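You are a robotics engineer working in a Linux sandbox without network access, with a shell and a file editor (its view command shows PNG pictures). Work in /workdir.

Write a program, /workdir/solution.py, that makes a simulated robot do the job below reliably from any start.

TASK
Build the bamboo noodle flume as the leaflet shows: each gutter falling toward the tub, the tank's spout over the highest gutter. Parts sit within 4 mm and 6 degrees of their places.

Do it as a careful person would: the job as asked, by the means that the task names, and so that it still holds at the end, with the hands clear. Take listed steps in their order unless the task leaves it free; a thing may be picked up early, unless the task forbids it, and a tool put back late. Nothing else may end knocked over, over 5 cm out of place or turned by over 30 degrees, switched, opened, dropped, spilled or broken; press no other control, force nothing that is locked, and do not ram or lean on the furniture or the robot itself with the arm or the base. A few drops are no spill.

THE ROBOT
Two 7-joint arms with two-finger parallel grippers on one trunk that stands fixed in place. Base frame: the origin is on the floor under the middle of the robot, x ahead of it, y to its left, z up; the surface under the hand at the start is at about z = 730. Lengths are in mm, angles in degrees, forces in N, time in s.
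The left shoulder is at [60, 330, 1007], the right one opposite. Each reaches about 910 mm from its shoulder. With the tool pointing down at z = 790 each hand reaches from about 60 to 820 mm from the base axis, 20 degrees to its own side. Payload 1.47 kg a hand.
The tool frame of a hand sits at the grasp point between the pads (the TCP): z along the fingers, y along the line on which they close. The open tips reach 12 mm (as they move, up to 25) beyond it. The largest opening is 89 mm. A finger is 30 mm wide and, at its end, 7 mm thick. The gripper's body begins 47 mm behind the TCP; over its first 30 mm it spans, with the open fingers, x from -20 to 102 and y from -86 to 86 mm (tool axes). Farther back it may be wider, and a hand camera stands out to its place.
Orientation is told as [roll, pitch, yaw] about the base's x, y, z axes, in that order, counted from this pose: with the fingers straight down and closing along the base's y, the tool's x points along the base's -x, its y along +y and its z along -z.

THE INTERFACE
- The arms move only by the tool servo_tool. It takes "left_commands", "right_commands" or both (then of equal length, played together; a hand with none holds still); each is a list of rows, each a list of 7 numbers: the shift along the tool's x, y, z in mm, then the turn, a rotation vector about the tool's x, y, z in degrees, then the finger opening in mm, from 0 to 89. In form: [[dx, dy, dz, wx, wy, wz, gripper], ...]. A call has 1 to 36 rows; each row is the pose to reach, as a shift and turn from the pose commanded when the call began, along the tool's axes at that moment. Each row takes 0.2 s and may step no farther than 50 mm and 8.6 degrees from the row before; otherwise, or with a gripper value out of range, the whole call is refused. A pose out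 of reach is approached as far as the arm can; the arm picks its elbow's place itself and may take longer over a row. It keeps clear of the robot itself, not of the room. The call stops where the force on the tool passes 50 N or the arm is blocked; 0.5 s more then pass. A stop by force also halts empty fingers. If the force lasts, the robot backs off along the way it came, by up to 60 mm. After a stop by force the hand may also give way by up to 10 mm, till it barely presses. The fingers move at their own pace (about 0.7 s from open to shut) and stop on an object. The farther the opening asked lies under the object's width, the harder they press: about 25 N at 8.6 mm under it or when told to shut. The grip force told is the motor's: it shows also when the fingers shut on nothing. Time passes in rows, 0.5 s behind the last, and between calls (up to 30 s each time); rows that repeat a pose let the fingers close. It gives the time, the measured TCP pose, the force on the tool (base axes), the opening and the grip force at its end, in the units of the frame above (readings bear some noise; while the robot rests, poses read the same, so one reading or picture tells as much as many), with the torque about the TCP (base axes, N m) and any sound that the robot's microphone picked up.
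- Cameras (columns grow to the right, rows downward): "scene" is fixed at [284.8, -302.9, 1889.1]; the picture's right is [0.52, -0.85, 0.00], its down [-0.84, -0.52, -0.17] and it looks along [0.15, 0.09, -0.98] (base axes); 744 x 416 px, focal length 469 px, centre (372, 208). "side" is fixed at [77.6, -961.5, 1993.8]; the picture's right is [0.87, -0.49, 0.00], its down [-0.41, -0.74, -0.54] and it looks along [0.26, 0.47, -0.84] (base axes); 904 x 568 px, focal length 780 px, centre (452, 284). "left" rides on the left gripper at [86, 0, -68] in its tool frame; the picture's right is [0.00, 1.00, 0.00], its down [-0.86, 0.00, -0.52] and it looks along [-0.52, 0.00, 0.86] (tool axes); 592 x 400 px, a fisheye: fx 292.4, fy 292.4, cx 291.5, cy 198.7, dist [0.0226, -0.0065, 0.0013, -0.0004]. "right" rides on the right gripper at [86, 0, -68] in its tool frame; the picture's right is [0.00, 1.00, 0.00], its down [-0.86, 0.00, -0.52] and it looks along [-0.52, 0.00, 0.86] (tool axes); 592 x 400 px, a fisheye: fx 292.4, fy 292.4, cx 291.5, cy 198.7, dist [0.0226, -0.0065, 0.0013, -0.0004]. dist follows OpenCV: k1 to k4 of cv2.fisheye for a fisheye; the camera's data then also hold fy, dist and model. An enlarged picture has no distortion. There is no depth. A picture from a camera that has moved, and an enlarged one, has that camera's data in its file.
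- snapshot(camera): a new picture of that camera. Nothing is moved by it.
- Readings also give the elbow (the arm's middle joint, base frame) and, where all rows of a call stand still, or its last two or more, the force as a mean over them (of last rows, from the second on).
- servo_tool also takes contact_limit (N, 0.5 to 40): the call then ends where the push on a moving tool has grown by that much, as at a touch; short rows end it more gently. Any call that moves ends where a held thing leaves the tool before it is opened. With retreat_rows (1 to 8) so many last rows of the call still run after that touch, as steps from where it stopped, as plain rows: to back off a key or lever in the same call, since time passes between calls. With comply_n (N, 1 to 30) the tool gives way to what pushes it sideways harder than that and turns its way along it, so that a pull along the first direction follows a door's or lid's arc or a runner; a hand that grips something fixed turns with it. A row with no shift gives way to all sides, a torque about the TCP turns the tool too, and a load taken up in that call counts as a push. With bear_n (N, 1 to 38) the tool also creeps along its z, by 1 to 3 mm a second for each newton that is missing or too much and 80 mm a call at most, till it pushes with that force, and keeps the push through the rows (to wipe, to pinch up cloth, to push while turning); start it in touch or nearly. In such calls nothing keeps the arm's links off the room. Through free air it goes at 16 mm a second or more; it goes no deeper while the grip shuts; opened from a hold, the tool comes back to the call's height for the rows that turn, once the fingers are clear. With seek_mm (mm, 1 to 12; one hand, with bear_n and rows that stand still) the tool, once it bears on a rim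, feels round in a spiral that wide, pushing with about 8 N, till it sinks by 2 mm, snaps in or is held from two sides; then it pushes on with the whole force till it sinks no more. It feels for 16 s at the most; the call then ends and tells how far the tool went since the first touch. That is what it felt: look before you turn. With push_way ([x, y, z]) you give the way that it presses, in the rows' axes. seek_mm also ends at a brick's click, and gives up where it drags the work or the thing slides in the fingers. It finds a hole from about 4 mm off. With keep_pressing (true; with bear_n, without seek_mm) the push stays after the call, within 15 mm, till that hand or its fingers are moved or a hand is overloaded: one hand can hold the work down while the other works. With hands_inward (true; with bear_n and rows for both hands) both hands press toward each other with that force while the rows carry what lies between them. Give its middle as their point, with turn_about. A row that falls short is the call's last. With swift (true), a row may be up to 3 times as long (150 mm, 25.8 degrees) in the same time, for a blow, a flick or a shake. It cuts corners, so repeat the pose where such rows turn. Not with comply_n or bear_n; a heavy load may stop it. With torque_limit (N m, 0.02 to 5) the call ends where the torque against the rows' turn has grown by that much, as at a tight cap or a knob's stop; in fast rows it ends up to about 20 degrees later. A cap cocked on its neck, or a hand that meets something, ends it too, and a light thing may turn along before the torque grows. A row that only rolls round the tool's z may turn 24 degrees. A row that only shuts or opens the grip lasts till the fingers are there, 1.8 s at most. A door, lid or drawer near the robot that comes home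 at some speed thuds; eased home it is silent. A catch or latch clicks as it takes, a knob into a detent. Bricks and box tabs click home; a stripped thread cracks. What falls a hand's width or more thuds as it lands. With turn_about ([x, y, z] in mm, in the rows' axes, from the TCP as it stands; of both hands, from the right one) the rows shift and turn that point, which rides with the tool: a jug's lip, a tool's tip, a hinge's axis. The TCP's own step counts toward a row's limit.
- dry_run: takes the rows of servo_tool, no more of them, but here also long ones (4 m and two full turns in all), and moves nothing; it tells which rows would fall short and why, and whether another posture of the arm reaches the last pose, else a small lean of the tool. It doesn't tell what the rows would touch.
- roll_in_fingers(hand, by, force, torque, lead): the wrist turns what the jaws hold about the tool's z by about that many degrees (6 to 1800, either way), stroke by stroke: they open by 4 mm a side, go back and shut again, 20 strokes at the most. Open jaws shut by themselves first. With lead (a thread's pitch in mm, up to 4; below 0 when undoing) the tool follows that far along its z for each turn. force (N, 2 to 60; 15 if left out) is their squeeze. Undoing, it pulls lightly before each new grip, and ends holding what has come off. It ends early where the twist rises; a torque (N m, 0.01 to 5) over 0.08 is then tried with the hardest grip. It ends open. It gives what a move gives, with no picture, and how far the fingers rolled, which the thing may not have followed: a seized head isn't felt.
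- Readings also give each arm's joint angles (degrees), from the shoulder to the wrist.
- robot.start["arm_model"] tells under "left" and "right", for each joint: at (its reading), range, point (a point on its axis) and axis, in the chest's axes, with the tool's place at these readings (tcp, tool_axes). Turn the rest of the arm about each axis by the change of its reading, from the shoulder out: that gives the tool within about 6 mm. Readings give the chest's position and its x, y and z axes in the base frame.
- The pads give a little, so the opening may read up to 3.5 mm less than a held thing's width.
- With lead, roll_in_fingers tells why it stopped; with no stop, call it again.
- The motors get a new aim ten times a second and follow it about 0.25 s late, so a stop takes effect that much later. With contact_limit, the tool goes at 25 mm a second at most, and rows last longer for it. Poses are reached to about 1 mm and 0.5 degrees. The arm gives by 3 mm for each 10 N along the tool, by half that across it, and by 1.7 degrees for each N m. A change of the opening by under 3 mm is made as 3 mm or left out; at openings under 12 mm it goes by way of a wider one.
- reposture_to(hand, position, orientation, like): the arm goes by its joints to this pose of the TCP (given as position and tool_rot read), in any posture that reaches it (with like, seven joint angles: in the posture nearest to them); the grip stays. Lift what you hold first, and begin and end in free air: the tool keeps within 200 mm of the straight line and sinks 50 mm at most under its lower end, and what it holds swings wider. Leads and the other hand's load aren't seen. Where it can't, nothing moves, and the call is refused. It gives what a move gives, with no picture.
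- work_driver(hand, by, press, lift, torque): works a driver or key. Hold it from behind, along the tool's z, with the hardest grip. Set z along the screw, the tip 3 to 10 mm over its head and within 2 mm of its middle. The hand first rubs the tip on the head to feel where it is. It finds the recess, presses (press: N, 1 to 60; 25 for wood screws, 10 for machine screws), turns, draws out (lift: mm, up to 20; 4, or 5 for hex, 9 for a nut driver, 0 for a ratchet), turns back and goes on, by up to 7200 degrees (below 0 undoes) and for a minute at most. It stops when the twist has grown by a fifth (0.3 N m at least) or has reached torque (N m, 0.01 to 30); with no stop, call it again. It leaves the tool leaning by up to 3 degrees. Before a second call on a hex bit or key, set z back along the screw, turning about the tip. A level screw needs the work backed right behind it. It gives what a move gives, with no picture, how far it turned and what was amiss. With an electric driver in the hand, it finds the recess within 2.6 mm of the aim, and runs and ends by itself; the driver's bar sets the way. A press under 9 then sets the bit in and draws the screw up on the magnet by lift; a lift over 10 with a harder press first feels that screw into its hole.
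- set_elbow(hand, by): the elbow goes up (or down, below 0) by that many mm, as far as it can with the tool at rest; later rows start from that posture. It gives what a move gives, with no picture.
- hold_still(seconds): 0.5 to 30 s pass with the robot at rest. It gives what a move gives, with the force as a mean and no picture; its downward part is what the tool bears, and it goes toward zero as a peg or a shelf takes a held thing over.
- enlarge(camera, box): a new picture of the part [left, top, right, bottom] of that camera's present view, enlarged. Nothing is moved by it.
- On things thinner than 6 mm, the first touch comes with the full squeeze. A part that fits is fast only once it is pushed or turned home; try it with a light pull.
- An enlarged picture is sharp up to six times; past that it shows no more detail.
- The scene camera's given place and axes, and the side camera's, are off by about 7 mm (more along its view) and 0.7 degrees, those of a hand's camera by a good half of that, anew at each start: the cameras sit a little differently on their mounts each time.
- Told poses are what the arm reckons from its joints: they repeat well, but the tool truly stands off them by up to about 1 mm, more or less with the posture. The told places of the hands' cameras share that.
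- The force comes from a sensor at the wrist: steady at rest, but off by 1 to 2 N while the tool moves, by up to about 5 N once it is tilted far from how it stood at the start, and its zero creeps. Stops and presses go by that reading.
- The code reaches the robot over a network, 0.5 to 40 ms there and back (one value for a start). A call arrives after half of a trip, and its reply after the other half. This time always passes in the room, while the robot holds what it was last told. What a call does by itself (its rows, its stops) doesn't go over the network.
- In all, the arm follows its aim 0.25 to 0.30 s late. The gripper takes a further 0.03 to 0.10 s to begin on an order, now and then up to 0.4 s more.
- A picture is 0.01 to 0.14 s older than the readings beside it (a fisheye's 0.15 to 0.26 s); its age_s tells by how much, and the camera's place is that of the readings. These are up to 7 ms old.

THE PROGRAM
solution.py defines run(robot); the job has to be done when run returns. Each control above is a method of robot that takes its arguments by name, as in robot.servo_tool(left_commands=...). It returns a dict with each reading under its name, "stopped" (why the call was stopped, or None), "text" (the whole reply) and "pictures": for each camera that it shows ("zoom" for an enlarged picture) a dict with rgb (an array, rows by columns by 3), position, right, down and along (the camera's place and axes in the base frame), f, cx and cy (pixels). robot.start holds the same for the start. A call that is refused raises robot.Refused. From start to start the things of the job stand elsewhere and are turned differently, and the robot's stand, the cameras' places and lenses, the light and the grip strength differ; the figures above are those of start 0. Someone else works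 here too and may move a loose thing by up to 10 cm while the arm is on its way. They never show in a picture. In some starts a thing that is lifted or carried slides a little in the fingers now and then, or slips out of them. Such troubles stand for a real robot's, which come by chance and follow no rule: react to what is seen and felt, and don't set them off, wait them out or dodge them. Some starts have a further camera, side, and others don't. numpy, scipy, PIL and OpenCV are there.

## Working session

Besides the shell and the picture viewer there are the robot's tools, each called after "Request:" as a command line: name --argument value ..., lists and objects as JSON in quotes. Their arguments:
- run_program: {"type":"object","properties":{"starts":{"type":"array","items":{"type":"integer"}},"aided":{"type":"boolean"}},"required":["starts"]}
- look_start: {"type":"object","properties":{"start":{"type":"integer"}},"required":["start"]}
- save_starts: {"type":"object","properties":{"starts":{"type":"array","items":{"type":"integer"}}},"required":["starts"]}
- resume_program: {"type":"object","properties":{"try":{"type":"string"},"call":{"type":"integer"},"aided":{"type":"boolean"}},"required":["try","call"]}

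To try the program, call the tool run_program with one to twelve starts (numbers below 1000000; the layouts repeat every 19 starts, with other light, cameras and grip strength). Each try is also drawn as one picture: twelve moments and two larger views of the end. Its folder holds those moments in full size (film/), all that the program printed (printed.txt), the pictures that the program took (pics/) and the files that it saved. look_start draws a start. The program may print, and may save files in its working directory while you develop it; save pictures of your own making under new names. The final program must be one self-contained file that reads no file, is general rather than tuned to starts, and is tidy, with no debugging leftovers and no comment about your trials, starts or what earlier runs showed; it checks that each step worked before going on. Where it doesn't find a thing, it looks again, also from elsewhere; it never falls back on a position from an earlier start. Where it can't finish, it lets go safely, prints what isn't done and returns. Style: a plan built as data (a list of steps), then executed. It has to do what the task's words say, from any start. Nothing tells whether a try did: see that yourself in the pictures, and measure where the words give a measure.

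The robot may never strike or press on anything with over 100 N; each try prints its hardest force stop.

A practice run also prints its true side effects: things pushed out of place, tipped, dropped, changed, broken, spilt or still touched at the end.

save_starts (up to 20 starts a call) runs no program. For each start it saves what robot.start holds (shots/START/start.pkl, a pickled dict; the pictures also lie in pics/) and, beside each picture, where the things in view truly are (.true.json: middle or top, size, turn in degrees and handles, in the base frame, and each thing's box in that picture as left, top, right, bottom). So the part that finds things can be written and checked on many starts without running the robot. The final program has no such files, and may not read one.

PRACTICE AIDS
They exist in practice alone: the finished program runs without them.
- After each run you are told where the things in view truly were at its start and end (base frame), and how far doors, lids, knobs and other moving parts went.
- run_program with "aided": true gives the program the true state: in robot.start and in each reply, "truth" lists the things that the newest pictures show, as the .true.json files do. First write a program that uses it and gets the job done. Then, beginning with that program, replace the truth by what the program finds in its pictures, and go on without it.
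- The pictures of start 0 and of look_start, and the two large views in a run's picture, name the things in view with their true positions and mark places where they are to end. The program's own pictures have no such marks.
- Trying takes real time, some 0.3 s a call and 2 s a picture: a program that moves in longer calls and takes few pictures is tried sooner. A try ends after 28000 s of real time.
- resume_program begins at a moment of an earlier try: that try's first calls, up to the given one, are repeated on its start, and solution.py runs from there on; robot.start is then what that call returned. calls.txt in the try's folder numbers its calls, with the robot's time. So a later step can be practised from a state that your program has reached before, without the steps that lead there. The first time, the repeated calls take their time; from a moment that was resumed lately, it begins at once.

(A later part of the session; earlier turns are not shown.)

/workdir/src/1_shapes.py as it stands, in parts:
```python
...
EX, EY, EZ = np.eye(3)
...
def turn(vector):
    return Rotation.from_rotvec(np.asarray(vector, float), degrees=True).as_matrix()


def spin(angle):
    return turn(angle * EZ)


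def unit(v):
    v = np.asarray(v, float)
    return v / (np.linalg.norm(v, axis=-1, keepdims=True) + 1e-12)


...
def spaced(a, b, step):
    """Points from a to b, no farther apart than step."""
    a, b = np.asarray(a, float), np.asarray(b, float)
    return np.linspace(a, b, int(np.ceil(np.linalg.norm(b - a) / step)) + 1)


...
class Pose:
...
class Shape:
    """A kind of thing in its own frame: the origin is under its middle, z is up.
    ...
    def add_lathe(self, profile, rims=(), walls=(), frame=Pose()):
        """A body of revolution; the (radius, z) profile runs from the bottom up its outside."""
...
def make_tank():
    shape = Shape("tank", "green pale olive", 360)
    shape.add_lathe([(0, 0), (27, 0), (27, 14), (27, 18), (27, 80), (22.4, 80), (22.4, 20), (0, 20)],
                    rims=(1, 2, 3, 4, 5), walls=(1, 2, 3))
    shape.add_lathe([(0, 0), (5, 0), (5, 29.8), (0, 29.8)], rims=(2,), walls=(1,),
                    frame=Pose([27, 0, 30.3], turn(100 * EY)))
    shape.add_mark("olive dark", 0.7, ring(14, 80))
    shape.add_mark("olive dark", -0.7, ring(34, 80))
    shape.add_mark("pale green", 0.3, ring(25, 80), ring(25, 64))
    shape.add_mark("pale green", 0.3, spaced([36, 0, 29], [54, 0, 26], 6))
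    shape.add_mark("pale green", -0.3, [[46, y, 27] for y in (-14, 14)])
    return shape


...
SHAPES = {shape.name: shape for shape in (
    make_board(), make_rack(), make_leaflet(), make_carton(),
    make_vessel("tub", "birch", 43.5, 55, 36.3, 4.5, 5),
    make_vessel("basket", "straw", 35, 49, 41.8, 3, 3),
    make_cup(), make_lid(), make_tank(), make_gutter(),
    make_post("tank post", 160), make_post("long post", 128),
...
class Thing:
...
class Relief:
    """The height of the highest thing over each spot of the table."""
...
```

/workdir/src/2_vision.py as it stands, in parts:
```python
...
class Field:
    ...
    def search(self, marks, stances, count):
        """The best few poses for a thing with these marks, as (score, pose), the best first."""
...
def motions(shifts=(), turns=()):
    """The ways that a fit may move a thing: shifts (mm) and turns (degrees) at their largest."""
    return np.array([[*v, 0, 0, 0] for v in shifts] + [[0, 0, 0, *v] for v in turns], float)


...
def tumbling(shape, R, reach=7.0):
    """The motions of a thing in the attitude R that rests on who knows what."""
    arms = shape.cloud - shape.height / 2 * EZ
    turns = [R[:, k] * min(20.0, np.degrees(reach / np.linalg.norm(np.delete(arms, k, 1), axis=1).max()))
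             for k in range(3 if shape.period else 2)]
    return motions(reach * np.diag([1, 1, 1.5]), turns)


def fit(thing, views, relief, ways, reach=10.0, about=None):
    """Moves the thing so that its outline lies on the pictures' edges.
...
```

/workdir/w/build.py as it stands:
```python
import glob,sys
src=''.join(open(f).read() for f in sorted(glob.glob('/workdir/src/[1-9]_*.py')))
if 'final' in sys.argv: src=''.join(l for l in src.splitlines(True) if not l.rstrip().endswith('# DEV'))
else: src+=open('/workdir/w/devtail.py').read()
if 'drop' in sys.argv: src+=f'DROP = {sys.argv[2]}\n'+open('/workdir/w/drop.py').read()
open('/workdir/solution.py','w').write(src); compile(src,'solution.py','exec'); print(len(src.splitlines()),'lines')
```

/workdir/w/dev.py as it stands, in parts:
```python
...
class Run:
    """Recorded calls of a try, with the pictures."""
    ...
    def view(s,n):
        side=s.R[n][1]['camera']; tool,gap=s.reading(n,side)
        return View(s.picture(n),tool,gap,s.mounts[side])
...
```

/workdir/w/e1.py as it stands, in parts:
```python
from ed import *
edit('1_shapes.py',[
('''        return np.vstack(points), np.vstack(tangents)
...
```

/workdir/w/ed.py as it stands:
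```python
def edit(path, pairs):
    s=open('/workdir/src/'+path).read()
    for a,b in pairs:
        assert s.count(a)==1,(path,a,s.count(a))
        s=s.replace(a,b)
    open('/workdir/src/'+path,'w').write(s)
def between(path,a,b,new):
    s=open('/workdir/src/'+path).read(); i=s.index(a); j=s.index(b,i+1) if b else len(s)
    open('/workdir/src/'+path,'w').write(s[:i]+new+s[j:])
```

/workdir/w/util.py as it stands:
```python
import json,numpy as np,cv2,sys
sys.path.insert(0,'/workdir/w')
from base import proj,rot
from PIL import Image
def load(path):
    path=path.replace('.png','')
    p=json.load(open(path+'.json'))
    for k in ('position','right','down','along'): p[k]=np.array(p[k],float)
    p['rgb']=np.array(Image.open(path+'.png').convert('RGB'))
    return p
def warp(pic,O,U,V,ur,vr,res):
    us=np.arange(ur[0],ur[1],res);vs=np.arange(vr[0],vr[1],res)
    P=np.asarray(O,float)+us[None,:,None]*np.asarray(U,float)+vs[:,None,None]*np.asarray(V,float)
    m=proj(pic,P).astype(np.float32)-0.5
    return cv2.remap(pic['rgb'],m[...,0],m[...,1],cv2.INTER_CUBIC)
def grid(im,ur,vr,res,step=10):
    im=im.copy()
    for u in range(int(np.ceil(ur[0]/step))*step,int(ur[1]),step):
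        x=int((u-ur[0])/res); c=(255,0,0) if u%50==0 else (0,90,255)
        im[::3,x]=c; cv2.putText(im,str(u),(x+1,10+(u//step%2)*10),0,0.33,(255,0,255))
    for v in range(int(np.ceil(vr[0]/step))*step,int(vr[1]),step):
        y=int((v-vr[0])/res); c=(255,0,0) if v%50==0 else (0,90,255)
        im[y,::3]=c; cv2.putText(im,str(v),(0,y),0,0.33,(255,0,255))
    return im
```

View /workdir/w/m1.png

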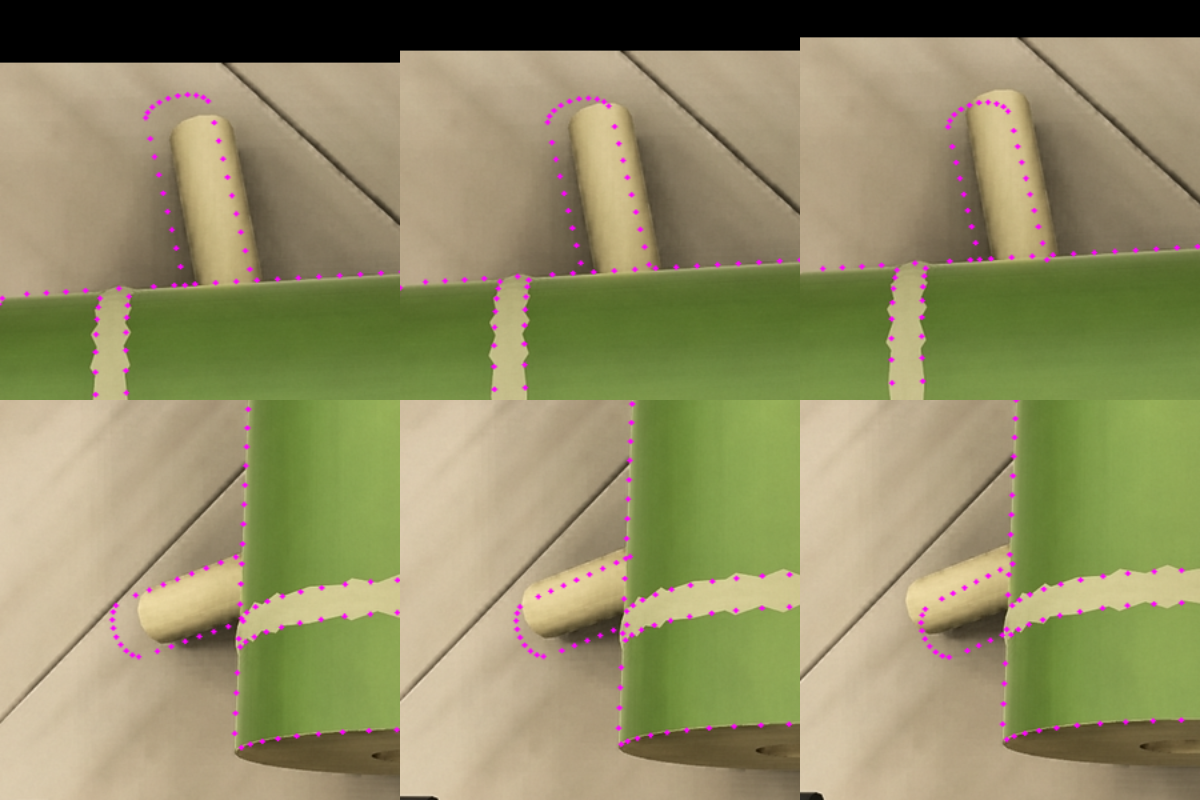

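```bash
cd /workdir && cat > w/t15.py <<'E'
from dev import *
from scipy.optimize import minimize
def mk(z0,sl,L,rr):
    shape = Shape("tank", "green pale olive", 360)
    shape.add_lathe([(0, 0), (27, 0), (27, 14), (27, 18), (27, 80), (22.4, 80), (22.4, 20), (0, 20)],rims=(1, 2, 3, 4, 5), walls=(1, 2, 3))
    shape.add_lathe([(0, 0), (rr, 0), (rr, L), (0, L)], rims=(2,), walls=(1,),frame=Pose([27, 0, z0], turn((90+sl) * EY)))
    SHAPES['tank']=shape
cases=[]
r=Run('013_start7'); ax=unit([638-582.4,117-174.2,0]); R0=np.transpose([EZ,np.cross(ax,EZ),ax])
P=[Pose([583,174.9,757.9],R0@spin(a)) for a in range(360)]
p=min([p for p in P if p.R[0,0]>0],key=lambda p:abs(p.R[2,0]+np.sin(np.radians(23))))
cases.append(([r.view(559),r.view(566)],p,True))
for s in (1,4,5,6,7,8):
    r=Run(f'013_start{s}')
    L=[l for l in r.log if 'confirm <tank [' in l and ' t0>' in l][:2]
    a=np.array(re.findall(r'\[([^\]]*)\]',L[-1])[0].split(),float); y=float(re.search(r' y([-\d.]+)',L[-1]).group(1))
    cases.append(([r.view(int(l.split()[0])) for l in L],Pose(a,spin(y)),False))
def score(x,show=False):
    mk(*x); tot=[]
    for V,p,f in cases:
        t=Thing('tank',p); q,e=fit(t,V,Relief([]),tumbling(t.shape,p.R,2) if f else motions([EX,EY,EZ],[3*EZ]),4); tot.append(e)
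    if show: print(x,np.round(tot),round(sum(tot)))
    return -sum(tot)
score([30.3,10,29.8,5],True)
for z in (31.5,32.5,33.5,34.5):
    for sl in (8,10,12):
        for L in (28.5,29.8): score([z,sl,L,5],True)
E
cd w && OMP_NUM_THREADS=1 python3 t15.py
```

```text
[30.3, 10, 29.8, 5] [ 951. 1156. 1175. 1186. 1113. 1191. 1206.] 7977
[31.5, 8, 28.5, 5] [1137. 1185. 1186. 1147. 1192. 1211. 1177.] 8235
[31.5, 8, 29.8, 5] [1117. 1200. 1255. 1199. 1214. 1308. 1222.] 8514
[31.5, 10, 28.5, 5] [1087. 1136. 1166. 1153. 1110. 1199. 1170.] 8021
[31.5, 10, 29.8, 5] [1010. 1212. 1233. 1200. 1202. 1286. 1225.] 8368
[31.5, 12, 28.5, 5] [ 974. 1116. 1121. 1139. 1061. 1144. 1177.] 7732
[31.5, 12, 29.8, 5] [ 975. 1173. 1203. 1200. 1180. 1221. 1223.] 8176
[32.5, 8, 28.5, 5] [1175. 1217. 1211. 1132. 1215. 1208. 1151.] 8309
[32.5, 8, 29.8, 5] [1162. 1136. 1257. 1202. 1210. 1289. 1221.] 8477
[32.5, 10, 28.5, 5] [1157. 1185. 1173. 1134. 1183. 1209. 1175.] 8216
[32.5, 10, 29.8, 5] [1114. 1219. 1257. 1205. 1222. 1300. 1226.] 8543
[32.5, 12, 28.5, 5] [1087. 1137. 1153. 1142. 1118. 1189. 1173.] 8000
[32.5, 12, 29.8, 5] [1054. 1221. 1238. 1206. 1205. 1272. 1226.] 8421
[33.5, 8, 28.5, 5] [1071. 1224. 1191. 1099. 1226. 1171. 1165.] 8149
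[33.5, 8, 29.8, 5] [1118. 1122. 1197. 1122. 1115. 1206. 1201.] 8080
[33.5, 10, 28.5, 5] [1141. 1219. 1187. 1127. 1219. 1162. 1138.] 8193
[33.5, 10, 29.8, 5] [1152. 1165. 1244. 1191. 1226. 1255. 1222.] 8454
[33.5, 12, 28.5, 5] [1131. 1166. 1156. 1119. 1139. 1184. 1172.] 8067
[33.5, 12, 29.8, 5] [1110. 1225. 1246. 1200. 1224. 1274. 1227.] 8506
[34.5, 8, 28.5, 5] [ 982. 1223. 1166. 1112. 1231. 1174. 1172.] 8060
[34.5, 8, 29.8, 5] [1031. 1106. 1137. 1096. 1112. 1169. 1176.] 7827
[34.5, 10, 28.5, 5] [1044. 1219. 1180. 1105. 1228. 1181. 1166.] 8122
[34.5, 10, 29.8, 5] [1092. 1115. 1184. 1128. 1128. 1204. 1205.] 8056
[34.5, 12, 28.5, 5] [1101. 1203. 1158. 1090. 1220. 1160. 1128.] 8061
[34.5, 12, 29.8, 5] [1135. 1172. 1228. 1158. 1227. 1249. 1223.] 8392
```

```bash
cd /workdir/w && python3 - <<'E'
from ed import *
edit('1_shapes.py',[('(5, 29.8), (0, 29.8)]','(5, 29.4), (0, 29.4)]'),('Pose([27, 0, 30.3], turn(100 * EY))','Pose([27, 0, 32.4], turn(99 * EY))'),('spaced([36, 0, 29], [54, 0, 26], 6)','spaced([36, 0, 31], [54, 0, 28], 6)'),('[[46, y, 27] for','[[46, y, 29] for')])
E
OMP_NUM_THREADS=1 python3 t14.py | head -9; cd .. && python3 w/build.py drop "{None:0.4,'lid':0.9,'tank':0.8,'gutter':0.6,'cup':0.7,'tub':0.7,'basket':0.7}"
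```

```text
(0.9827916542024981, 1159.7192455271065, '<tank [583.1 174.8 757.8] y44.4 t90>')
(0.9333125348629756, 1040.884214586856, '<tank [583.1 174.9 757.8] y44.6 t90>')
(0.886237500723197, 945.6621093762398, '<tank [583.0 174.9 757.9] y44.2 t91>')
(0.8688454174612275, 934.1304971999091, '<tank [582.9 174.9 758.0] y44.5 t91>')
(0.8639778684127284, 917.8539815843161, '<tank [583.0 174.9 757.9] y44.2 t91>')
(0.8854706139174315, 902.1141635174448, '<tank [583.0 174.9 757.9] y-135.4 t91>')
0.9827916542024981 <tank [583.1 174.8 757.8] y44.4 t90> 34 2.8554534912109375
0.9804052226142653 <tank [583.1 174.8 757.7] y44.4 t90> 1 2.896296262741089
elev -23.880505428147075
1904 lines
```

Request:
run_program --starts '[10,11,13,14,16,17]' --aided true

```text
start 10: the program ran to its end; ended at 2258 s after 1389 calls; force stops 0; side effects: flume post6 on the floor; picture: runs/014_start10/film.png
truly, at the start (base frame, mm): flume board middle [529.0, -311.0, 740.0], turned -89.0 degrees; tank post middle [394.0, -116.0, 817.0], turned -91.0 degrees; long post middle [390.0, -396.0, 801.0], turned -91.0 degrees; long post middle [392.0, -228.0, 801.0], turned -91.0 degrees; medium post middle [727.0, -496.0, 778.0], turned -150.0 degrees; medium post middle [391.0, -284.0, 785.0], turned -91.0 degrees; short post middle [398.0, 144.0, 762.0], turned -115.0 degrees; short post middle [668.0, -485.0, 762.0], turned 174.0 degrees; bamboo gutter middle [347.0, -32.0, 752.0], turned -13.0 degrees; bamboo gutter middle [320.0, -355.0, 752.0], turned -88.0 degrees; bamboo gutter middle [306.0, -620.0, 752.0], turned -99.0 degrees; bamboo tank middle [504.0, 72.0, 770.0], turned -147.0 degrees; tank lid middle [537.0, 194.0, 743.0], turned -41.0 degrees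; noodle tub middle [564.0, -771.0, 749.0], turned -134.0 degrees; straining basket middle [406.0, -687.0, 752.0], turned -89.0 degrees; dipping cup middle [354.0, 54.0, 758.0], turned -99.0 degrees
truly, at the end (base frame, mm): flume board middle [529.0, -311.0, 740.0], turned -89.0 degrees; tank post middle [549.0, -36.0, 817.0], turned -96.0 degrees; long post middle [549.0, -111.0, 801.0], turned -61.0 degrees; long post middle [550.0, -190.0, 801.0], turned -148.0 degrees; medium post middle [552.0, -330.0, 785.0], turned -91.0 degrees; medium post middle [554.0, -241.0, 786.0], turned -77.0 degrees; short post middle [553.0, -390.0, 769.0], turned -108.0 degrees; short post middle [428.0, -475.0, 14.0], turned -107.0 degrees; bamboo gutter middle [347.0, -32.0, 752.0], turned -13.0 degrees; bamboo gutter middle [550.0, -149.0, 876.0], turned -89.0 degrees; bamboo gutter middle [552.0, -290.0, 846.0], turned -89.0 degrees; bamboo tank middle [549.0, -50.0, 926.0], turned -89.0 degrees; tank lid middle [550.0, -35.0, 972.0], turned 18.0 degrees; noodle tub middle [554.0, -552.0, 762.0], turned -108.0 degrees; straining basket middle [555.0, -551.0, 772.0], turned -90.0 degrees; dipping cup middle [425.0, -228.0, 772.0], turned -148.0 degrees
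tub: the tub was dropped on purpose
tub: the tub wasn't where it had been
basket: the basket was dropped on purpose
post 4: the right arm can't reach its goal
post 4: the medium post wasn't where it had been
post 3: the medium post was dropped on purpose
post 1: the short post was dropped on purpose
post 1: no short post is to be seen
post 1: no short post is to be seen
tank: the tank was dropped on purpose
tank: the tank slipped out of the fingers
lid: the lid was dropped on purpose
first cup: the cup was dropped on purpose
first cup: the cup was dropped on purpose
second cup: no cup is to be seen
second cup: no cup is to be seen
post 1: no short post is to be seen
post 1: no short post is to be seen
second cup: no cup is to be seen
second cup: no cup is to be seen
Not done: post 1, lowest gutter, second cup

start 11: the program ran to its end; ended at 3659 s after 1990 calls; force stops 0; side effects: none; picture: runs/014_start11/film.png
truly, at the start (base frame, mm): flume board middle [537.0, -200.0, 740.0], turned -90.0 degrees; tank post middle [410.0, 35.0, 817.0], turned -91.0 degrees; long post middle [407.0, -245.0, 801.0], turned -91.0 degrees; long post middle [409.0, -77.0, 801.0], turned -91.0 degrees; medium post middle [406.0, -301.0, 785.0], turned -91.0 degrees; medium post middle [269.0, -227.0, 778.0], turned -22.0 degrees; short post middle [713.0, 23.0, 762.0], turned -177.0 degrees; short post middle [407.0, -189.0, 769.0], turned -91.0 degrees; bamboo gutter middle [311.0, 4.0, 752.0], turned -76.0 degrees; bamboo gutter middle [340.0, -219.0, 752.0], turned -91.0 degrees; bamboo gutter middle [305.0, -439.0, 752.0], turned 84.0 degrees; bamboo tank middle [718.0, 153.0, 770.0], turned 29.0 degrees; tank lid middle [419.0, 220.0,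 743.0], turned 54.0 degrees; noodle tub middle [725.0, -572.0, 749.0], turned -137.0 degrees; straining basket middle [387.0, -609.0, 752.0], turned -105.0 degrees; dipping cup middle [547.0, 173.0, 758.0], turned -28.0 degrees
truly, at the end (base frame, mm): flume board middle [537.0, -200.0, 740.0], turned -90.0 degrees; tank post middle [363.0, 436.0, 744.0], turned 128.0 degrees; long post middle [605.0, -40.0, 764.0], turned -22.0 degrees; long post middle [588.0, 46.0, 764.0], turned -30.0 degrees; medium post middle [557.0, -143.0, 786.0], turned 40.0 degrees; medium post middle [559.0, -195.0, 781.0], turned -25.0 degrees; short post middle [561.0, -358.0, 769.0], turned -73.0 degrees; short post middle [560.0, -279.0, 769.0], turned -168.0 degrees; bamboo gutter middle [543.0, -107.0, 793.0], turned 167.0 degrees; bamboo gutter middle [502.0, -214.0, 804.0], turned -86.0 degrees; bamboo gutter middle [538.0, -21.0, 779.0], turned -31.0 degrees; bamboo tank middle [772.0, 234.0, 751.0], turned -42.0 degrees; tank lid middle [761.0, 333.0, 758.0], turned -48.0 degrees; noodle tub middle [559.0, -439.0, 762.0], turned -125.0 degrees; straining basket middle [560.0, -441.0, 772.0], turned -75.0 degrees; dipping cup middle [494.0, -250.0, 771.0], turned 126.0 degrees
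tub: the tub was dropped on purpose
post 2: the short post was dropped on purpose
post 1: the short post wasn't where it had been
post 1: the right arm can't reach its goal
post 1: the right arm can't reach its goal
post 1: the short post sits badly in the fingers
post 1: the right arm can't reach its goal
post 1: the right arm can't reach its goal
post 1: the short post sits badly in the fingers
post 1: the short post sits badly in the fingers
post 1: the right arm can't reach its goal
middle gutter: the gutter was dropped on purpose
highest gutter: the gutter was dropped on purpose
lid: the lid was dropped on purpose
post 1: the right arm can't reach its goal
post 1: the short post was dropped on purpose
Putting the gutter aside: the right hand met something on its way
lowest gutter: the right hand met something on its way
lowest gutter: the gutter was dropped on purpose
lowest gutter: the fingers met something above the gutter
Not done: basket, post 2, post 1, lowest gutter, middle gutter, highest gutter, lid

start 13: the program ran to its end; ended at 1539 s after 1043 calls; force stops 0; side effects: none; picture: runs/014_start13/film.png
truly, at the start (base frame, mm): flume board middle [690.0, -234.0, 740.0], turned -90.0 degrees; tank post middle [559.0, -98.0, 817.0], turned -89.0 degrees; long post middle [563.0, -378.0, 801.0], turned -89.0 degrees; long post middle [561.0, -210.0, 801.0], turned -89.0 degrees; medium post middle [564.0, -434.0, 785.0], turned -89.0 degrees; medium post middle [823.0, -223.0, 778.0], turned -83.0 degrees; short post middle [688.0, 133.0, 762.0], turned -7.0 degrees; short post middle [562.0, -322.0, 769.0], turned -89.0 degrees; bamboo gutter middle [448.0, -44.0, 752.0], turned -94.0 degrees; bamboo gutter middle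 [464.0, -227.0, 752.0], turned -103.0 degrees; bamboo gutter middle [439.0, -440.0, 752.0], turned -90.0 degrees; bamboo tank middle [485.0, 171.0, 770.0], turned 166.0 degrees; tank lid middle [603.0, 169.0, 743.0], turned 172.0 degrees; noodle tub middle [768.0, -670.0, 749.0], turned -176.0 degrees; straining basket middle [568.0, -628.0, 752.0], turned 67.0 degrees; dipping cup middle [538.0, -1.0, 758.0], turned -45.0 degrees
truly, at the end (base frame, mm): flume board middle [691.0, -234.0, 740.0], turned -90.0 degrees; tank post middle [713.0, 42.0, 817.0], turned -83.0 degrees; long post middle [713.0, -112.0, 801.0], turned -123.0 degrees; long post middle [713.0, -32.0, 801.0], turned -11.0 degrees; medium post middle [714.0, -173.0, 785.0], turned -11.0 degrees; medium post middle [713.0, -254.0, 785.0], turned -53.0 degrees; short post middle [714.0, -393.0, 769.0], turned 71.0 degrees; short post middle [714.0, -313.0, 769.0], turned -82.0 degrees; bamboo gutter middle [715.0, -352.0, 812.0], turned -90.0 degrees; bamboo gutter middle [713.0, -212.0, 844.0], turned -90.0 degrees; bamboo gutter middle [713.0, -72.0, 876.0], turned -90.0 degrees; bamboo tank middle [713.0, 26.0, 926.0], turned -90.0 degrees; tank lid middle [713.0, 42.0, 972.0], turned 105.0 degrees; noodle tub middle [714.0, -473.0, 762.0], turned -117.0 degrees; straining basket middle [715.0, -475.0, 772.0], turned 74.0 degrees; dipping cup middle [647.0, -283.0, 771.0], turned -80.0 degrees
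tub: the tub was dropped on purpose
post 5: the long post was dropped on purpose
middle gutter: the gutter was dropped on purpose
tank: the tank was dropped on purpose
lid: the lid was dropped on purpose
first cup: the cup was dropped on purpose
first cup: the cup was dropped on purpose
The flume is built.

start 14: the program ran to its end; ended at 1919 s after 1217 calls; force stops 0; side effects: none; picture: runs/014_start14/film.png
truly, at the start (base frame, mm): flume board middle [588.0, -94.0, 740.0], turned -90.0 degrees; tank post middle [447.0, 102.0, 817.0], turned -87.0 degrees; long post middle [462.0, -178.0, 801.0], turned -87.0 degrees; long post middle [453.0, -10.0, 801.0], turned -87.0 degrees; medium post middle [443.0, -604.0, 778.0], turned 49.0 degrees; medium post middle [710.0, 76.0, 778.0], turned 144.0 degrees; short post middle [450.0, 46.0, 769.0], turned -87.0 degrees; short post middle [459.0, -122.0, 769.0], turned -87.0 degrees; bamboo gutter middle [367.0, 152.0, 752.0], turned -89.0 degrees; bamboo gutter middle [363.0, -75.0, 752.0], turned -100.0 degrees; bamboo gutter middle [354.0, -342.0, 752.0], turned -89.0 degrees; bamboo tank middle [525.0, 338.0, 770.0], turned 90.0 degrees; tank lid middle [544.0, 436.0, 743.0], turned 113.0 degrees; noodle tub middle [818.0, -524.0, 749.0], turned 60.0 degrees; straining basket middle [623.0, -527.0, 752.0], turned 176.0 degrees; dipping cup middle [448.0, 211.0, 758.0], turned -93.0 degrees
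truly, at the end (base frame, mm): flume board middle [588.0, -94.0, 740.0], turned -90.0 degrees; tank post middle [612.0, 182.0, 817.0], turned 26.0 degrees; long post middle [612.0, 27.0, 801.0], turned -49.0 degrees; long post middle [612.0, 107.0, 801.0], turned -117.0 degrees; medium post middle [611.0, -33.0, 785.0], turned 102.0 degrees; medium post middle [610.0, -114.0, 785.0], turned 79.0 degrees; short post middle [610.0, -253.0, 769.0], turned 44.0 degrees; short post middle [611.0, -173.0, 769.0], turned 98.0 degrees; bamboo gutter middle [507.0, -114.0, 767.0], turned -86.0 degrees; bamboo gutter middle [609.0, -212.0, 812.0], turned -91.0 degrees; bamboo gutter middle [611.0, -72.0, 844.0], turned -91.0 degrees; bamboo tank middle [525.0, 338.0, 770.0], turned 90.0 degrees; tank lid middle [544.0, 436.0, 743.0], turned 113.0 degrees; noodle tub middle [608.0, -335.0, 762.0], turned 84.0 degrees; straining basket middle [609.0, -336.0, 772.0], turned -168.0 degrees; dipping cup middle [445.0, 213.0, 758.0], turned -93.0 degrees
tub: the tub was dropped on purpose
tub: the tub wasn't where it had been
basket: the basket wasn't where it had been
basket: the basket was dropped on purpose
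post 7: the tank post was dropped on purpose
post 5: the long post was dropped on purpose
post 3: the medium post was dropped on purpose
post 2: the short post was dropped on purpose
post 2: the short post wasn't where it had been
post 1: no hand can bring the short post to its place
post 1: the short post wasn't where it had been
post 1: the short post wasn't where it had been
post 1: the short post wasn't where it had been
post 1: the short post wasn't where it had been
post 1: the short post wasn't where it had been
post 1: the short post wasn't where it had been
post 1: the short post wasn't where it had been
lowest gutter: the gutter was dropped on purpose
middle gutter: the gutter was dropped on purpose
highest gutter: no gutter is to be seen
Stopped: the right arm can't reach its goal
Not done: highest gutter, tank, lid, first cup, second cup

start 16: the program ran to its end; ended at 1623 s after 1106 calls; force stops 0; side effects: none; picture: runs/014_start16/film.png
truly, at the start (base frame, mm): flume board middle [587.0, -150.0, 740.0], turned -90.0 degrees; tank post middle [449.0, 4.0, 817.0], turned -93.0 degrees; long post middle [435.0, -276.0, 801.0], turned -93.0 degrees; long post middle [444.0, -108.0, 801.0], turned -93.0 degrees; medium post middle [433.0, -332.0, 785.0], turned -93.0 degrees; medium post middle [466.0, 96.0, 778.0], turned -7.0 degrees; short post middle [446.0, -52.0, 769.0], turned -93.0 degrees; short post middle [702.0, -307.0, 762.0], turned 24.0 degrees; bamboo gutter middle [369.0, 41.0, 752.0], turned -90.0 degrees; bamboo gutter middle [349.0, -156.0, 752.0], turned -93.0 degrees; bamboo gutter middle [360.0, -371.0, 752.0], turned -93.0 degrees; bamboo tank middle [658.0, 262.0, 770.0], turned -55.0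 degrees; tank lid middle [426.0, 219.0, 743.0], turned -60.0 degrees; noodle tub middle [670.0, -646.0, 749.0], turned -174.0 degrees; straining basket middle [476.0, -577.0, 752.0], turned 125.0 degrees; dipping cup middle [518.0, 226.0, 758.0], turned 149.0 degrees
truly, at the end (base frame, mm): flume board middle [587.0, -150.0, 740.0], turned -90.0 degrees; tank post middle [610.0, 125.0, 817.0], turned -72.0 degrees; long post middle [484.0, -293.0, 744.0], turned 0.0 degrees; long post middle [610.0, 51.0, 801.0], turned -111.0 degrees; medium post middle [610.0, -89.0, 785.0], turned -75.0 degrees; medium post middle [611.0, -169.0, 785.0], turned -37.0 degrees; short post middle [610.0, -229.0, 769.0], turned -123.0 degrees; short post middle [610.0, -310.0, 769.0], turned -51.0 degrees; bamboo gutter middle [610.0, -269.0, 812.0], turned -90.0 degrees; bamboo gutter middle [611.0, -128.0, 844.0], turned -90.0 degrees; bamboo gutter middle [360.0, -371.0, 752.0], turned -93.0 degrees; bamboo tank middle [610.0, 110.0, 926.0], turned -90.0 degrees; tank lid middle [611.0, 125.0, 972.0], turned -64.0 degrees; noodle tub middle [609.0, -391.0, 762.0], turned -169.0 degrees; straining basket middle [610.0, -391.0, 772.0], turned 154.0 degrees; dipping cup middle [543.0, -199.0, 771.0], turned 30.0 degrees
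tub: the tub was dropped on purpose
basket: the basket was dropped on purpose
post 7: the tank post was dropped on purpose
post 5: the long post was dropped on purpose
post 5: no hand can bring the long post to its place
post 5: no hand can bring the long post to its place
post 2: the short post was dropped on purpose
lowest gutter: the gutter wasn't where it had been
middle gutter: the gutter was dropped on purpose
tank: the tank was dropped on purpose
lid: the lid was dropped on purpose
first cup: the cup was dropped on purpose
post 5: no hand can bring the long post to its place
post 5: no hand can bring the long post to its place
Not done: post 5, highest gutter

start 17: the program ran to its end; ended at 1118 s after 778 calls; force stops 0; side effects: none; picture: runs/014_start17/film.png
truly, at the start (base frame, mm): flume board middle [530.0, -241.0, 740.0], turned -89.0 degrees; tank post middle [400.0, -82.0, 817.0], turned -90.0 degrees; long post middle [400.0, -362.0, 801.0], turned -90.0 degrees; long post middle [400.0, -194.0, 801.0], turned -90.0 degrees; medium post middle [647.0, -543.0, 778.0], turned -114.0 degrees; medium post middle [400.0, -250.0, 785.0], turned -90.0 degrees; short post middle [652.0, -173.0, 762.0], turned 91.0 degrees; short post middle [400.0, -306.0, 769.0], turned -90.0 degrees; bamboo gutter middle [333.0, 3.0, 752.0], turned 94.0 degrees; bamboo gutter middle [333.0, -203.0, 752.0], turned 88.0 degrees; bamboo gutter middle [308.0, -398.0, 752.0], turned -99.0 degrees; bamboo tank middle [683.0, 178.0, 770.0], turned -91.0 degrees; tank lid middle [531.0, 145.0, 743.0], turned -178.0 degrees; noodle tub middle [676.0, -638.0, 749.0], turned 93.0 degrees; straining basket middle [477.0, -648.0, 752.0], turned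 -177.0 degrees; dipping cup middle [340.0, 139.0, 758.0], turned 102.0 degrees
truly, at the end (base frame, mm): flume board middle [530.0, -241.0, 740.0], turned -89.0 degrees; tank post middle [550.0, 35.0, 817.0], turned -65.0 degrees; long post middle [551.0, -120.0, 801.0], turned -72.0 degrees; long post middle [550.0, -40.0, 801.0], turned -83.0 degrees; medium post middle [553.0, -260.0, 785.0], turned -94.0 degrees; medium post middle [552.0, -180.0, 785.0], turned -95.0 degrees; short post middle [554.0, -320.0, 769.0], turned 109.0 degrees; short post middle [554.0, -400.0, 769.0], turned 118.0 degrees; bamboo gutter middle [418.0, -369.0, 766.0], turned -86.0 degrees; bamboo gutter middle [333.0, -203.0, 752.0], turned 88.0 degrees; bamboo gutter middle [554.0, -359.0, 812.0], turned -89.0 degrees; bamboo tank middle [683.0, 178.0, 770.0], turned -91.0 degrees; tank lid middle [531.0, 145.0, 743.0], turned -178.0 degrees; noodle tub middle [555.0, -480.0, 762.0], turned 124.0 degrees; straining basket middle [556.0, -481.0, 772.0], turned -157.0 degrees; dipping cup middle [340.0, 139.0, 758.0], turned 102.0 degrees
basket: the basket was dropped on purpose
post 7: the tank post was dropped on purpose
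post 7: no hand can bring the tank post to its place
post 4: the medium post was dropped on purpose
post 1: the short post was dropped on purpose
lowest gutter: the gutter wasn't where it had been
lowest gutter: the gutter was dropped on purpose
middle gutter: the gutter wasn't where it had been
middle gutter: the gutter wasn't where it had been
middle gutter: the gutter wasn't where it had been
middle gutter: the gutter wasn't where it had been
middle gutter: the gutter wasn't where it had been
Putting the gutter aside: the left arm can't reach its goal
middle gutter: the left arm can't reach its goal
Parking: the left arm can't reach its goal
Stopped: the left arm can't reach its goal
Parking: the left arm can't reach its goal
lution.py", line 1210, in unfold
    self.rise(max(1080 - self.tool.p[2], 1))
    ~~~~~~~~~^^^^^^^^^^^^^^^^^^^^^^^^^^^^^^^
  File "solution.py", line 1180, in rise
    self.go(self.tool.shifted(by * EZ))
    ~~~~~~~^^^^^^^^^^^^^^^^^^^^^^^^^^^^
  File "solution.py", line 1142, in go
    raise Trouble(f"the {self.side} arm can't reach its goal")
<run_path>.Trouble: the left arm can't reach its goal
```

```bash
cd /workdir && python3 w/odd.py 014_start10 "guess|scrutiny XX" | cut -c1-175 | head -90
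```

```text
== 014_start10
  87 DROP tub <tub [557.6 -638.0 801.5] y11.3 t1>
  87 SLIP <tub [557.6 -638.0 801.5] y11.3 t1> (526,-682,846 h-37 l2 r15)
  99 TROUBLE tub the tub was dropped on purpose
 110 absent <tub [536.1 -723.2 730.1] y0.0 t0> 0.12
 121 found <tub [517.5 -821.0 730.0] y0.0 t0> 1.27
 121 TROUBLE tub the tub wasn't where it had been
 175 DROP basket <basket [555.1 -553.1 812.1] y18.4 t0>
 175 SLIP <basket [555.1 -553.1 812.1] y18.4 t0> (530,-597,868 h-30 l-0 r19)
 187 found <basket [531.6 -566.7 771.9] y62.9 t36> 1.07
 194 scrutiny <basket [530.7 -566.5 771.2] y63.0 t36> 0.99
 194 TROUBLE basket the basket was dropped on purpose
 280 load long post 0.99 foot [-1.1 1.1 -14.9] rot [0.7 -0.3 0.0] 27.50
 352 DROP medium post <medium post [555.1 -250.6 790.3] y-5.6 t0>
 352 SLIP <medium post [555.1 -250.6 790.3] y-5.6 t0> (554,-252,870 h66 l10 r-0)
 353 TROUBLE post 4 the right arm can't reach its goal
 361 absent <medium post [555.1 -250.6 790.3] y-5.6 t0> 0.01
 370 found <medium post [526.7 -247.4 751.3] y165.0 t0> 1.07
 377 scrutiny <medium post [526.0 -248.2 749.9] y165.0 t0> 0.98
 377 scrutiny <medium post [526.0 -248.2 749.8] y165.0 t0> 0.99
 377 TROUBLE post 4 the medium post wasn't where it had been
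 433 DROP medium post <medium post [552.1 -330.1 781.2] y114.6 t0>
 433 SLIP <medium post [552.1 -330.1 781.2] y114.6 t0> (554,-329,861 h-5 l-15 r-0)
 445 found <medium post [551.5 -344.9 753.0] y145.9 t67> 1.12
 452 scrutiny <medium post [551.4 -346.1 752.6] y148.3 t69> 1.00
 452 TROUBLE post 3 the medium post was dropped on purpose
 458 plan post 3 right 17.83 True (550,-279,800 h-89 l16 r0) (545,-346,817 h-113 l-52 r-0)
 546 DROP short post <short post [572.2 -472.2 818.5] y15.3 t0>
 546 SLIP <short post [572.2 -472.2 818.5] y15.3 t0> (573,-473,866 h-81 l-15 r-0)
 548   robot: heard: thud, thud, thud, thud
 599 TROUBLE post 1 the short post was dropped on purpose
 599 TROUBLE post 1 no short post is to be seen
 699 lowered gutter 2.47 [-0.7 0.2] (0, 0)
 700 pressed gutter 1.67 [1.3 -0.3] (0, 0)
 774   robot: heard: thud
 774 DROP tank <tank [542.3 -12.3 923.3] y-101.1 t0>
 774 SLIP <tank [542.3 -12.3 923.3] y-101.1 t0> (542,-12,991 h34 l-0 r0)
 785 found <tank [452.4 134.4 771.8] y-137.5 t104> 0.70
 793 scrutiny <tank [446.3 141.6 756.8] y-164.0 t90> 0.92
 793 scrutiny <tank [446.2 141.8 756.4] y-164.7 t90> 0.96
 793 TROUBLE tank the tank was dropped on purpose
 799 plan tank left 8.47 True (429,210,764 h-74 l52 r-14) (554,-29,956 h60 l-38 r-0)
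 818   robot: stopped in row 20 (left hand): the held thing left the tool; the commanded pose is now the measured one
 818 SLIP <tank [538.4 68.6 817.1] y-138.2 t39> (500,73,876 h2 l1 r-6)
 829 found <tank [546.8 66.9 730.0] y-141.0 t0> 1.22
 829 TROUBLE tank the tank slipped out of the fingers
 886   robot: heard: thud
 886 DROP lid <lid [547.3 20.5 992.1] y-12.9 t0>
 886 SLIP <lid [547.3 20.5 992.1] y-12.9 t0> (546,19,1033 h35 l10 r1)
 899 found <lid [535.6 68.0 730.0] y0.0 t0> 1.19
 899 TROUBLE lid the lid was dropped on purpose
 962   robot: heard: thud
 962 DROP cup <cup [473.7 -200.9 913.3] y-38.6 t0>
 962 SLIP <cup [473.7 -200.9 913.3] y-38.6 t0> (449,-203,974 h-87 l-1 r6)
1022 TROUBLE first cup the cup was dropped on purpose
1041 DROP cup <cup [427.1 -431.8 800.8] y40.5 t0>
1041 SLIP <cup [427.1 -431.8 800.8] y40.5 t0> (420,-408,862 h16 l0 r-6)
1054 found <cup [406.2 -525.2 750.9] y-10.7 t84> 1.06
1061 scrutiny <cup [405.7 -524.6 751.8] y-10.0 t84> 0.96
1061 scrutiny <cup [405.7 -524.6 751.8] y-10.0 t84> 0.97
1061 TROUBLE first cup the cup was dropped on purpose
1093 board 0.81 [0.1 -0.3 -1.1]
1104 board 0.80 [0.2 -1.2 -1.6]
1105 TROUBLE second cup no cup is to be seen
1108 UNFOLD right [83.0 36.0 -153.0 129.0 19.0 75.0 -17.0]
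1178 TROUBLE second cup no cup is to be seen
1194 verify middle gutter 0.96 [4.1 -5.4 -6.3] [-7.3 1.9 0.6]
1212 TROUBLE post 1 no short post is to be seen
1283 TROUBLE second cup no cup is to be seen
1368 verify middle gutter 0.96 [4.2 -5.7 -7.0] [-7.5 1.9 0.7]
1389 real 2432.18 cpu 424.66
   elbows 24
```

```bash
cd /workdir && python3 w/odd.py 014_start17 "guess|scrutiny XX" | cut -c1-175 | head -90
```

```text
== 014_start17
 123 DROP basket <basket [501.0 -593.1 805.1] y10.3 t0>
 123 SLIP <basket [501.0 -593.1 805.1] y10.3 t0> (524,-547,861 h-26 l-0 r-19)
 135 found <basket [504.0 -606.1 730.0] y0.0 t0> 1.27
 135 TROUBLE basket the basket was dropped on purpose
 192 DROP tank post <tank post [432.7 -54.0 799.6] y4.3 t1>
 192 SLIP <tank post [432.7 -54.0 799.6] y4.3 t1> (432,-54,940 h-43 l-0 r-0)
 203 found <tank post [398.5 -79.5 886.3] y105.0 t178> 0.79
 209 scrutiny <tank post [402.3 -79.4 888.8] y105.0 t180> 0.71
 209 scrutiny <tank post [402.3 -79.4 888.7] y105.0 t180> 0.71
 209 TROUBLE post 7 the tank post was dropped on purpose
 209 TROUBLE post 7 no hand can bring the tank post to its place
 218 found <tank post [400.9 -79.3 737.0] y0.0 t0> 0.83
 311 board 0.97 [-2.4 -2.1 0.7]
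 350 DROP medium post <medium post [590.2 -328.1 800.4] y60.5 t0>
 350 SLIP <medium post [590.2 -328.1 800.4] y60.5 t0> (589,-329,879 h36 l10 r-0)
 362 found <medium post [619.3 -388.0 746.8] y91.6 t91> 1.14
 369 scrutiny <medium post [619.3 -388.4 745.1] y90.8 t90> 1.00
 369 TROUBLE post 4 the medium post was dropped on purpose
 410 plan post 3 right 20.50 False (691,-388,761 h1 l15 r-0) (447,163,761 h91 l15 r-0)
 449 plan post 3 left 10.26 True (444,174,758 h-89 l60 r0) (537,-258,818 h175 l-30 r0)
 469 board 0.97 [4.1 -3.4 1.5]
 512 board 0.99 [-4.1 2.4 -0.7]
 546 DROP short post <short post [541.9 -391.7 818.0] y-82.1 t0>
 546 SLIP <short post [541.9 -391.7 818.0] y-82.1 t0> (541,-392,863 h-82 l-1 r0)
 558 found <short post [509.6 -372.0 750.0] y0.0 t0> 1.08
 558 TROUBLE post 1 the short post was dropped on purpose
 608 absent <gutter [332.0 5.3 730.1] y94.0 t0> 0.00
 619 found <gutter [289.1 35.5 730.0] y91.5 t0> 1.23
 619 TROUBLE lowest gutter the gutter wasn't where it had been
 639 DROP gutter <gutter [551.8 -360.0 832.9] y-89.5 t0>
 639 SLIP <gutter [551.8 -360.0 832.9] y-89.5 t0> (551,-360,868 h-90 l0 r-1)
 651 found <gutter [535.4 -337.4 766.5] y-84.1 t79> 0.88
 658 scrutiny <gutter [534.8 -338.3 763.3] y-85.0 t79> 0.82
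 658 scrutiny <gutter [534.8 -338.3 763.3] y-85.0 t79> 0.83
 658 TROUBLE lowest gutter the gutter was dropped on purpose
 700 plan middle gutter left 27.43 False (489,-301,797 h-85 l1 r55) (302,-362,779 h-85 l1 r55)
 707 confirm <gutter [535.2 -342.3 768.6] y-85.0 t79> 0.98 [-1.4 -4.5 6.6]
 707 TROUBLE middle gutter the gutter wasn't where it had been
 713 confirm <gutter [536.6 -337.6 761.7] y-85.2 t76> 0.78 [1.4 4.7 -6.9]
 713 plan middle gutter left 27.33 False (489,-301,797 h-84 l1 r55) (302,-362,779 h-84 l1 r55)
 718 confirm <gutter [535.3 -342.3 768.5] y-85.2 t79> 0.98 [-1.3 -4.7 6.8]
 718 TROUBLE middle gutter the gutter wasn't where it had been
 724 plan middle gutter left 26.65 False (489,-301,799 h-82 l4 r55) (301,-361,779 h-82 l4 r55)
 729 TROUBLE middle gutter the gutter wasn't where it had been
 735 confirm <gutter [536.3 -338.0 764.4] y-85.2 t76> 0.84 [1.3 4.2 -4.4]
 735 plan middle gutter left 26.93 False (489,-301,799 h-83 l3 r55) (302,-361,778 h-83 l3 r55)
 740 TROUBLE middle gutter the gutter wasn't where it had been
 746 plan middle gutter left 27.02 False (489,-301,800 h-83 l2 r55) (302,-362,778 h-83 l2 r55)
 751 TROUBLE middle gutter the gutter wasn't where it had been
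 757 plan middle gutter left 26.90 False (489,-302,800 h-83 l3 r55) (302,-361,778 h-83 l3 r55)
 768 load gutter 0.89 foot [1.1 2.7 -4.1] rot [-5.9 -0.2 0.7] 3.90
 770   robot: left hand out of reach, approached as far as the arm can: row 7 (row 7: the arm would meet the other arm; short by 16.0 mm and 0.0 degrees)
 770 ASIDE the left arm can't reach its goal
 771   robot: left hand out of reach, approached as far as the arm can: row 1 (row 1: the arm would meet the other arm; short by 22.0 mm and 0.0 degrees)
 774 TROUBLE middle gutter the left arm can't reach its goal
 775   robot: left hand out of reach, approached as far as the arm can: row 1 (row 1: the arm would meet the other arm; short by 6.0 mm and 0.0 degrees)
 775 UNFOLD left [71.0 62.0 15.0 57.0 -77.0 76.0 25.0]
 776   robot: left hand out of reach, approached as far as the arm can: row 1 (row 1: the arm would meet the other arm; short by 37.0 mm and 0.0 degrees)
 777   robot: left hand out of reach, approached as far as the arm can: row 1 (row 1: the arm would meet the other arm; short by 35.0 mm and 0.0 degrees)
 777 UNFOLD left [71.0 62.0 15.0 57.0 -77.0 76.0 25.0]
 778   robot: left hand out of reach, approached as far as the arm can: row 1 (row 1: the arm would meet the other arm; short by 37.0 mm and 0.0 degrees)
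 778 Traceback (most recent call last):
  File "solution.py", line 1877, in run
    try: _run(_Rec(robot))
  File "solution.py", line 1839, in run
  File "solution.py", line 1830, in clear_hands
  File "solution.py", line 1230, in park
  File "solution.py", line 1210, in unfold
    self.rise(max(1080 - self.tool.p[2], 1))
  File "solution.py", line 1180, in rise
    self.go(self.tool.shifted(by * EZ))
  File "solution.py", line 1142, in go
    raise Trouble(f"the {self.side} arm can't reach its goal")
<run_path>.Trouble: the left arm can't reach its goal
 778 real 1266.04 cpu 127.23
   elbows 4
```

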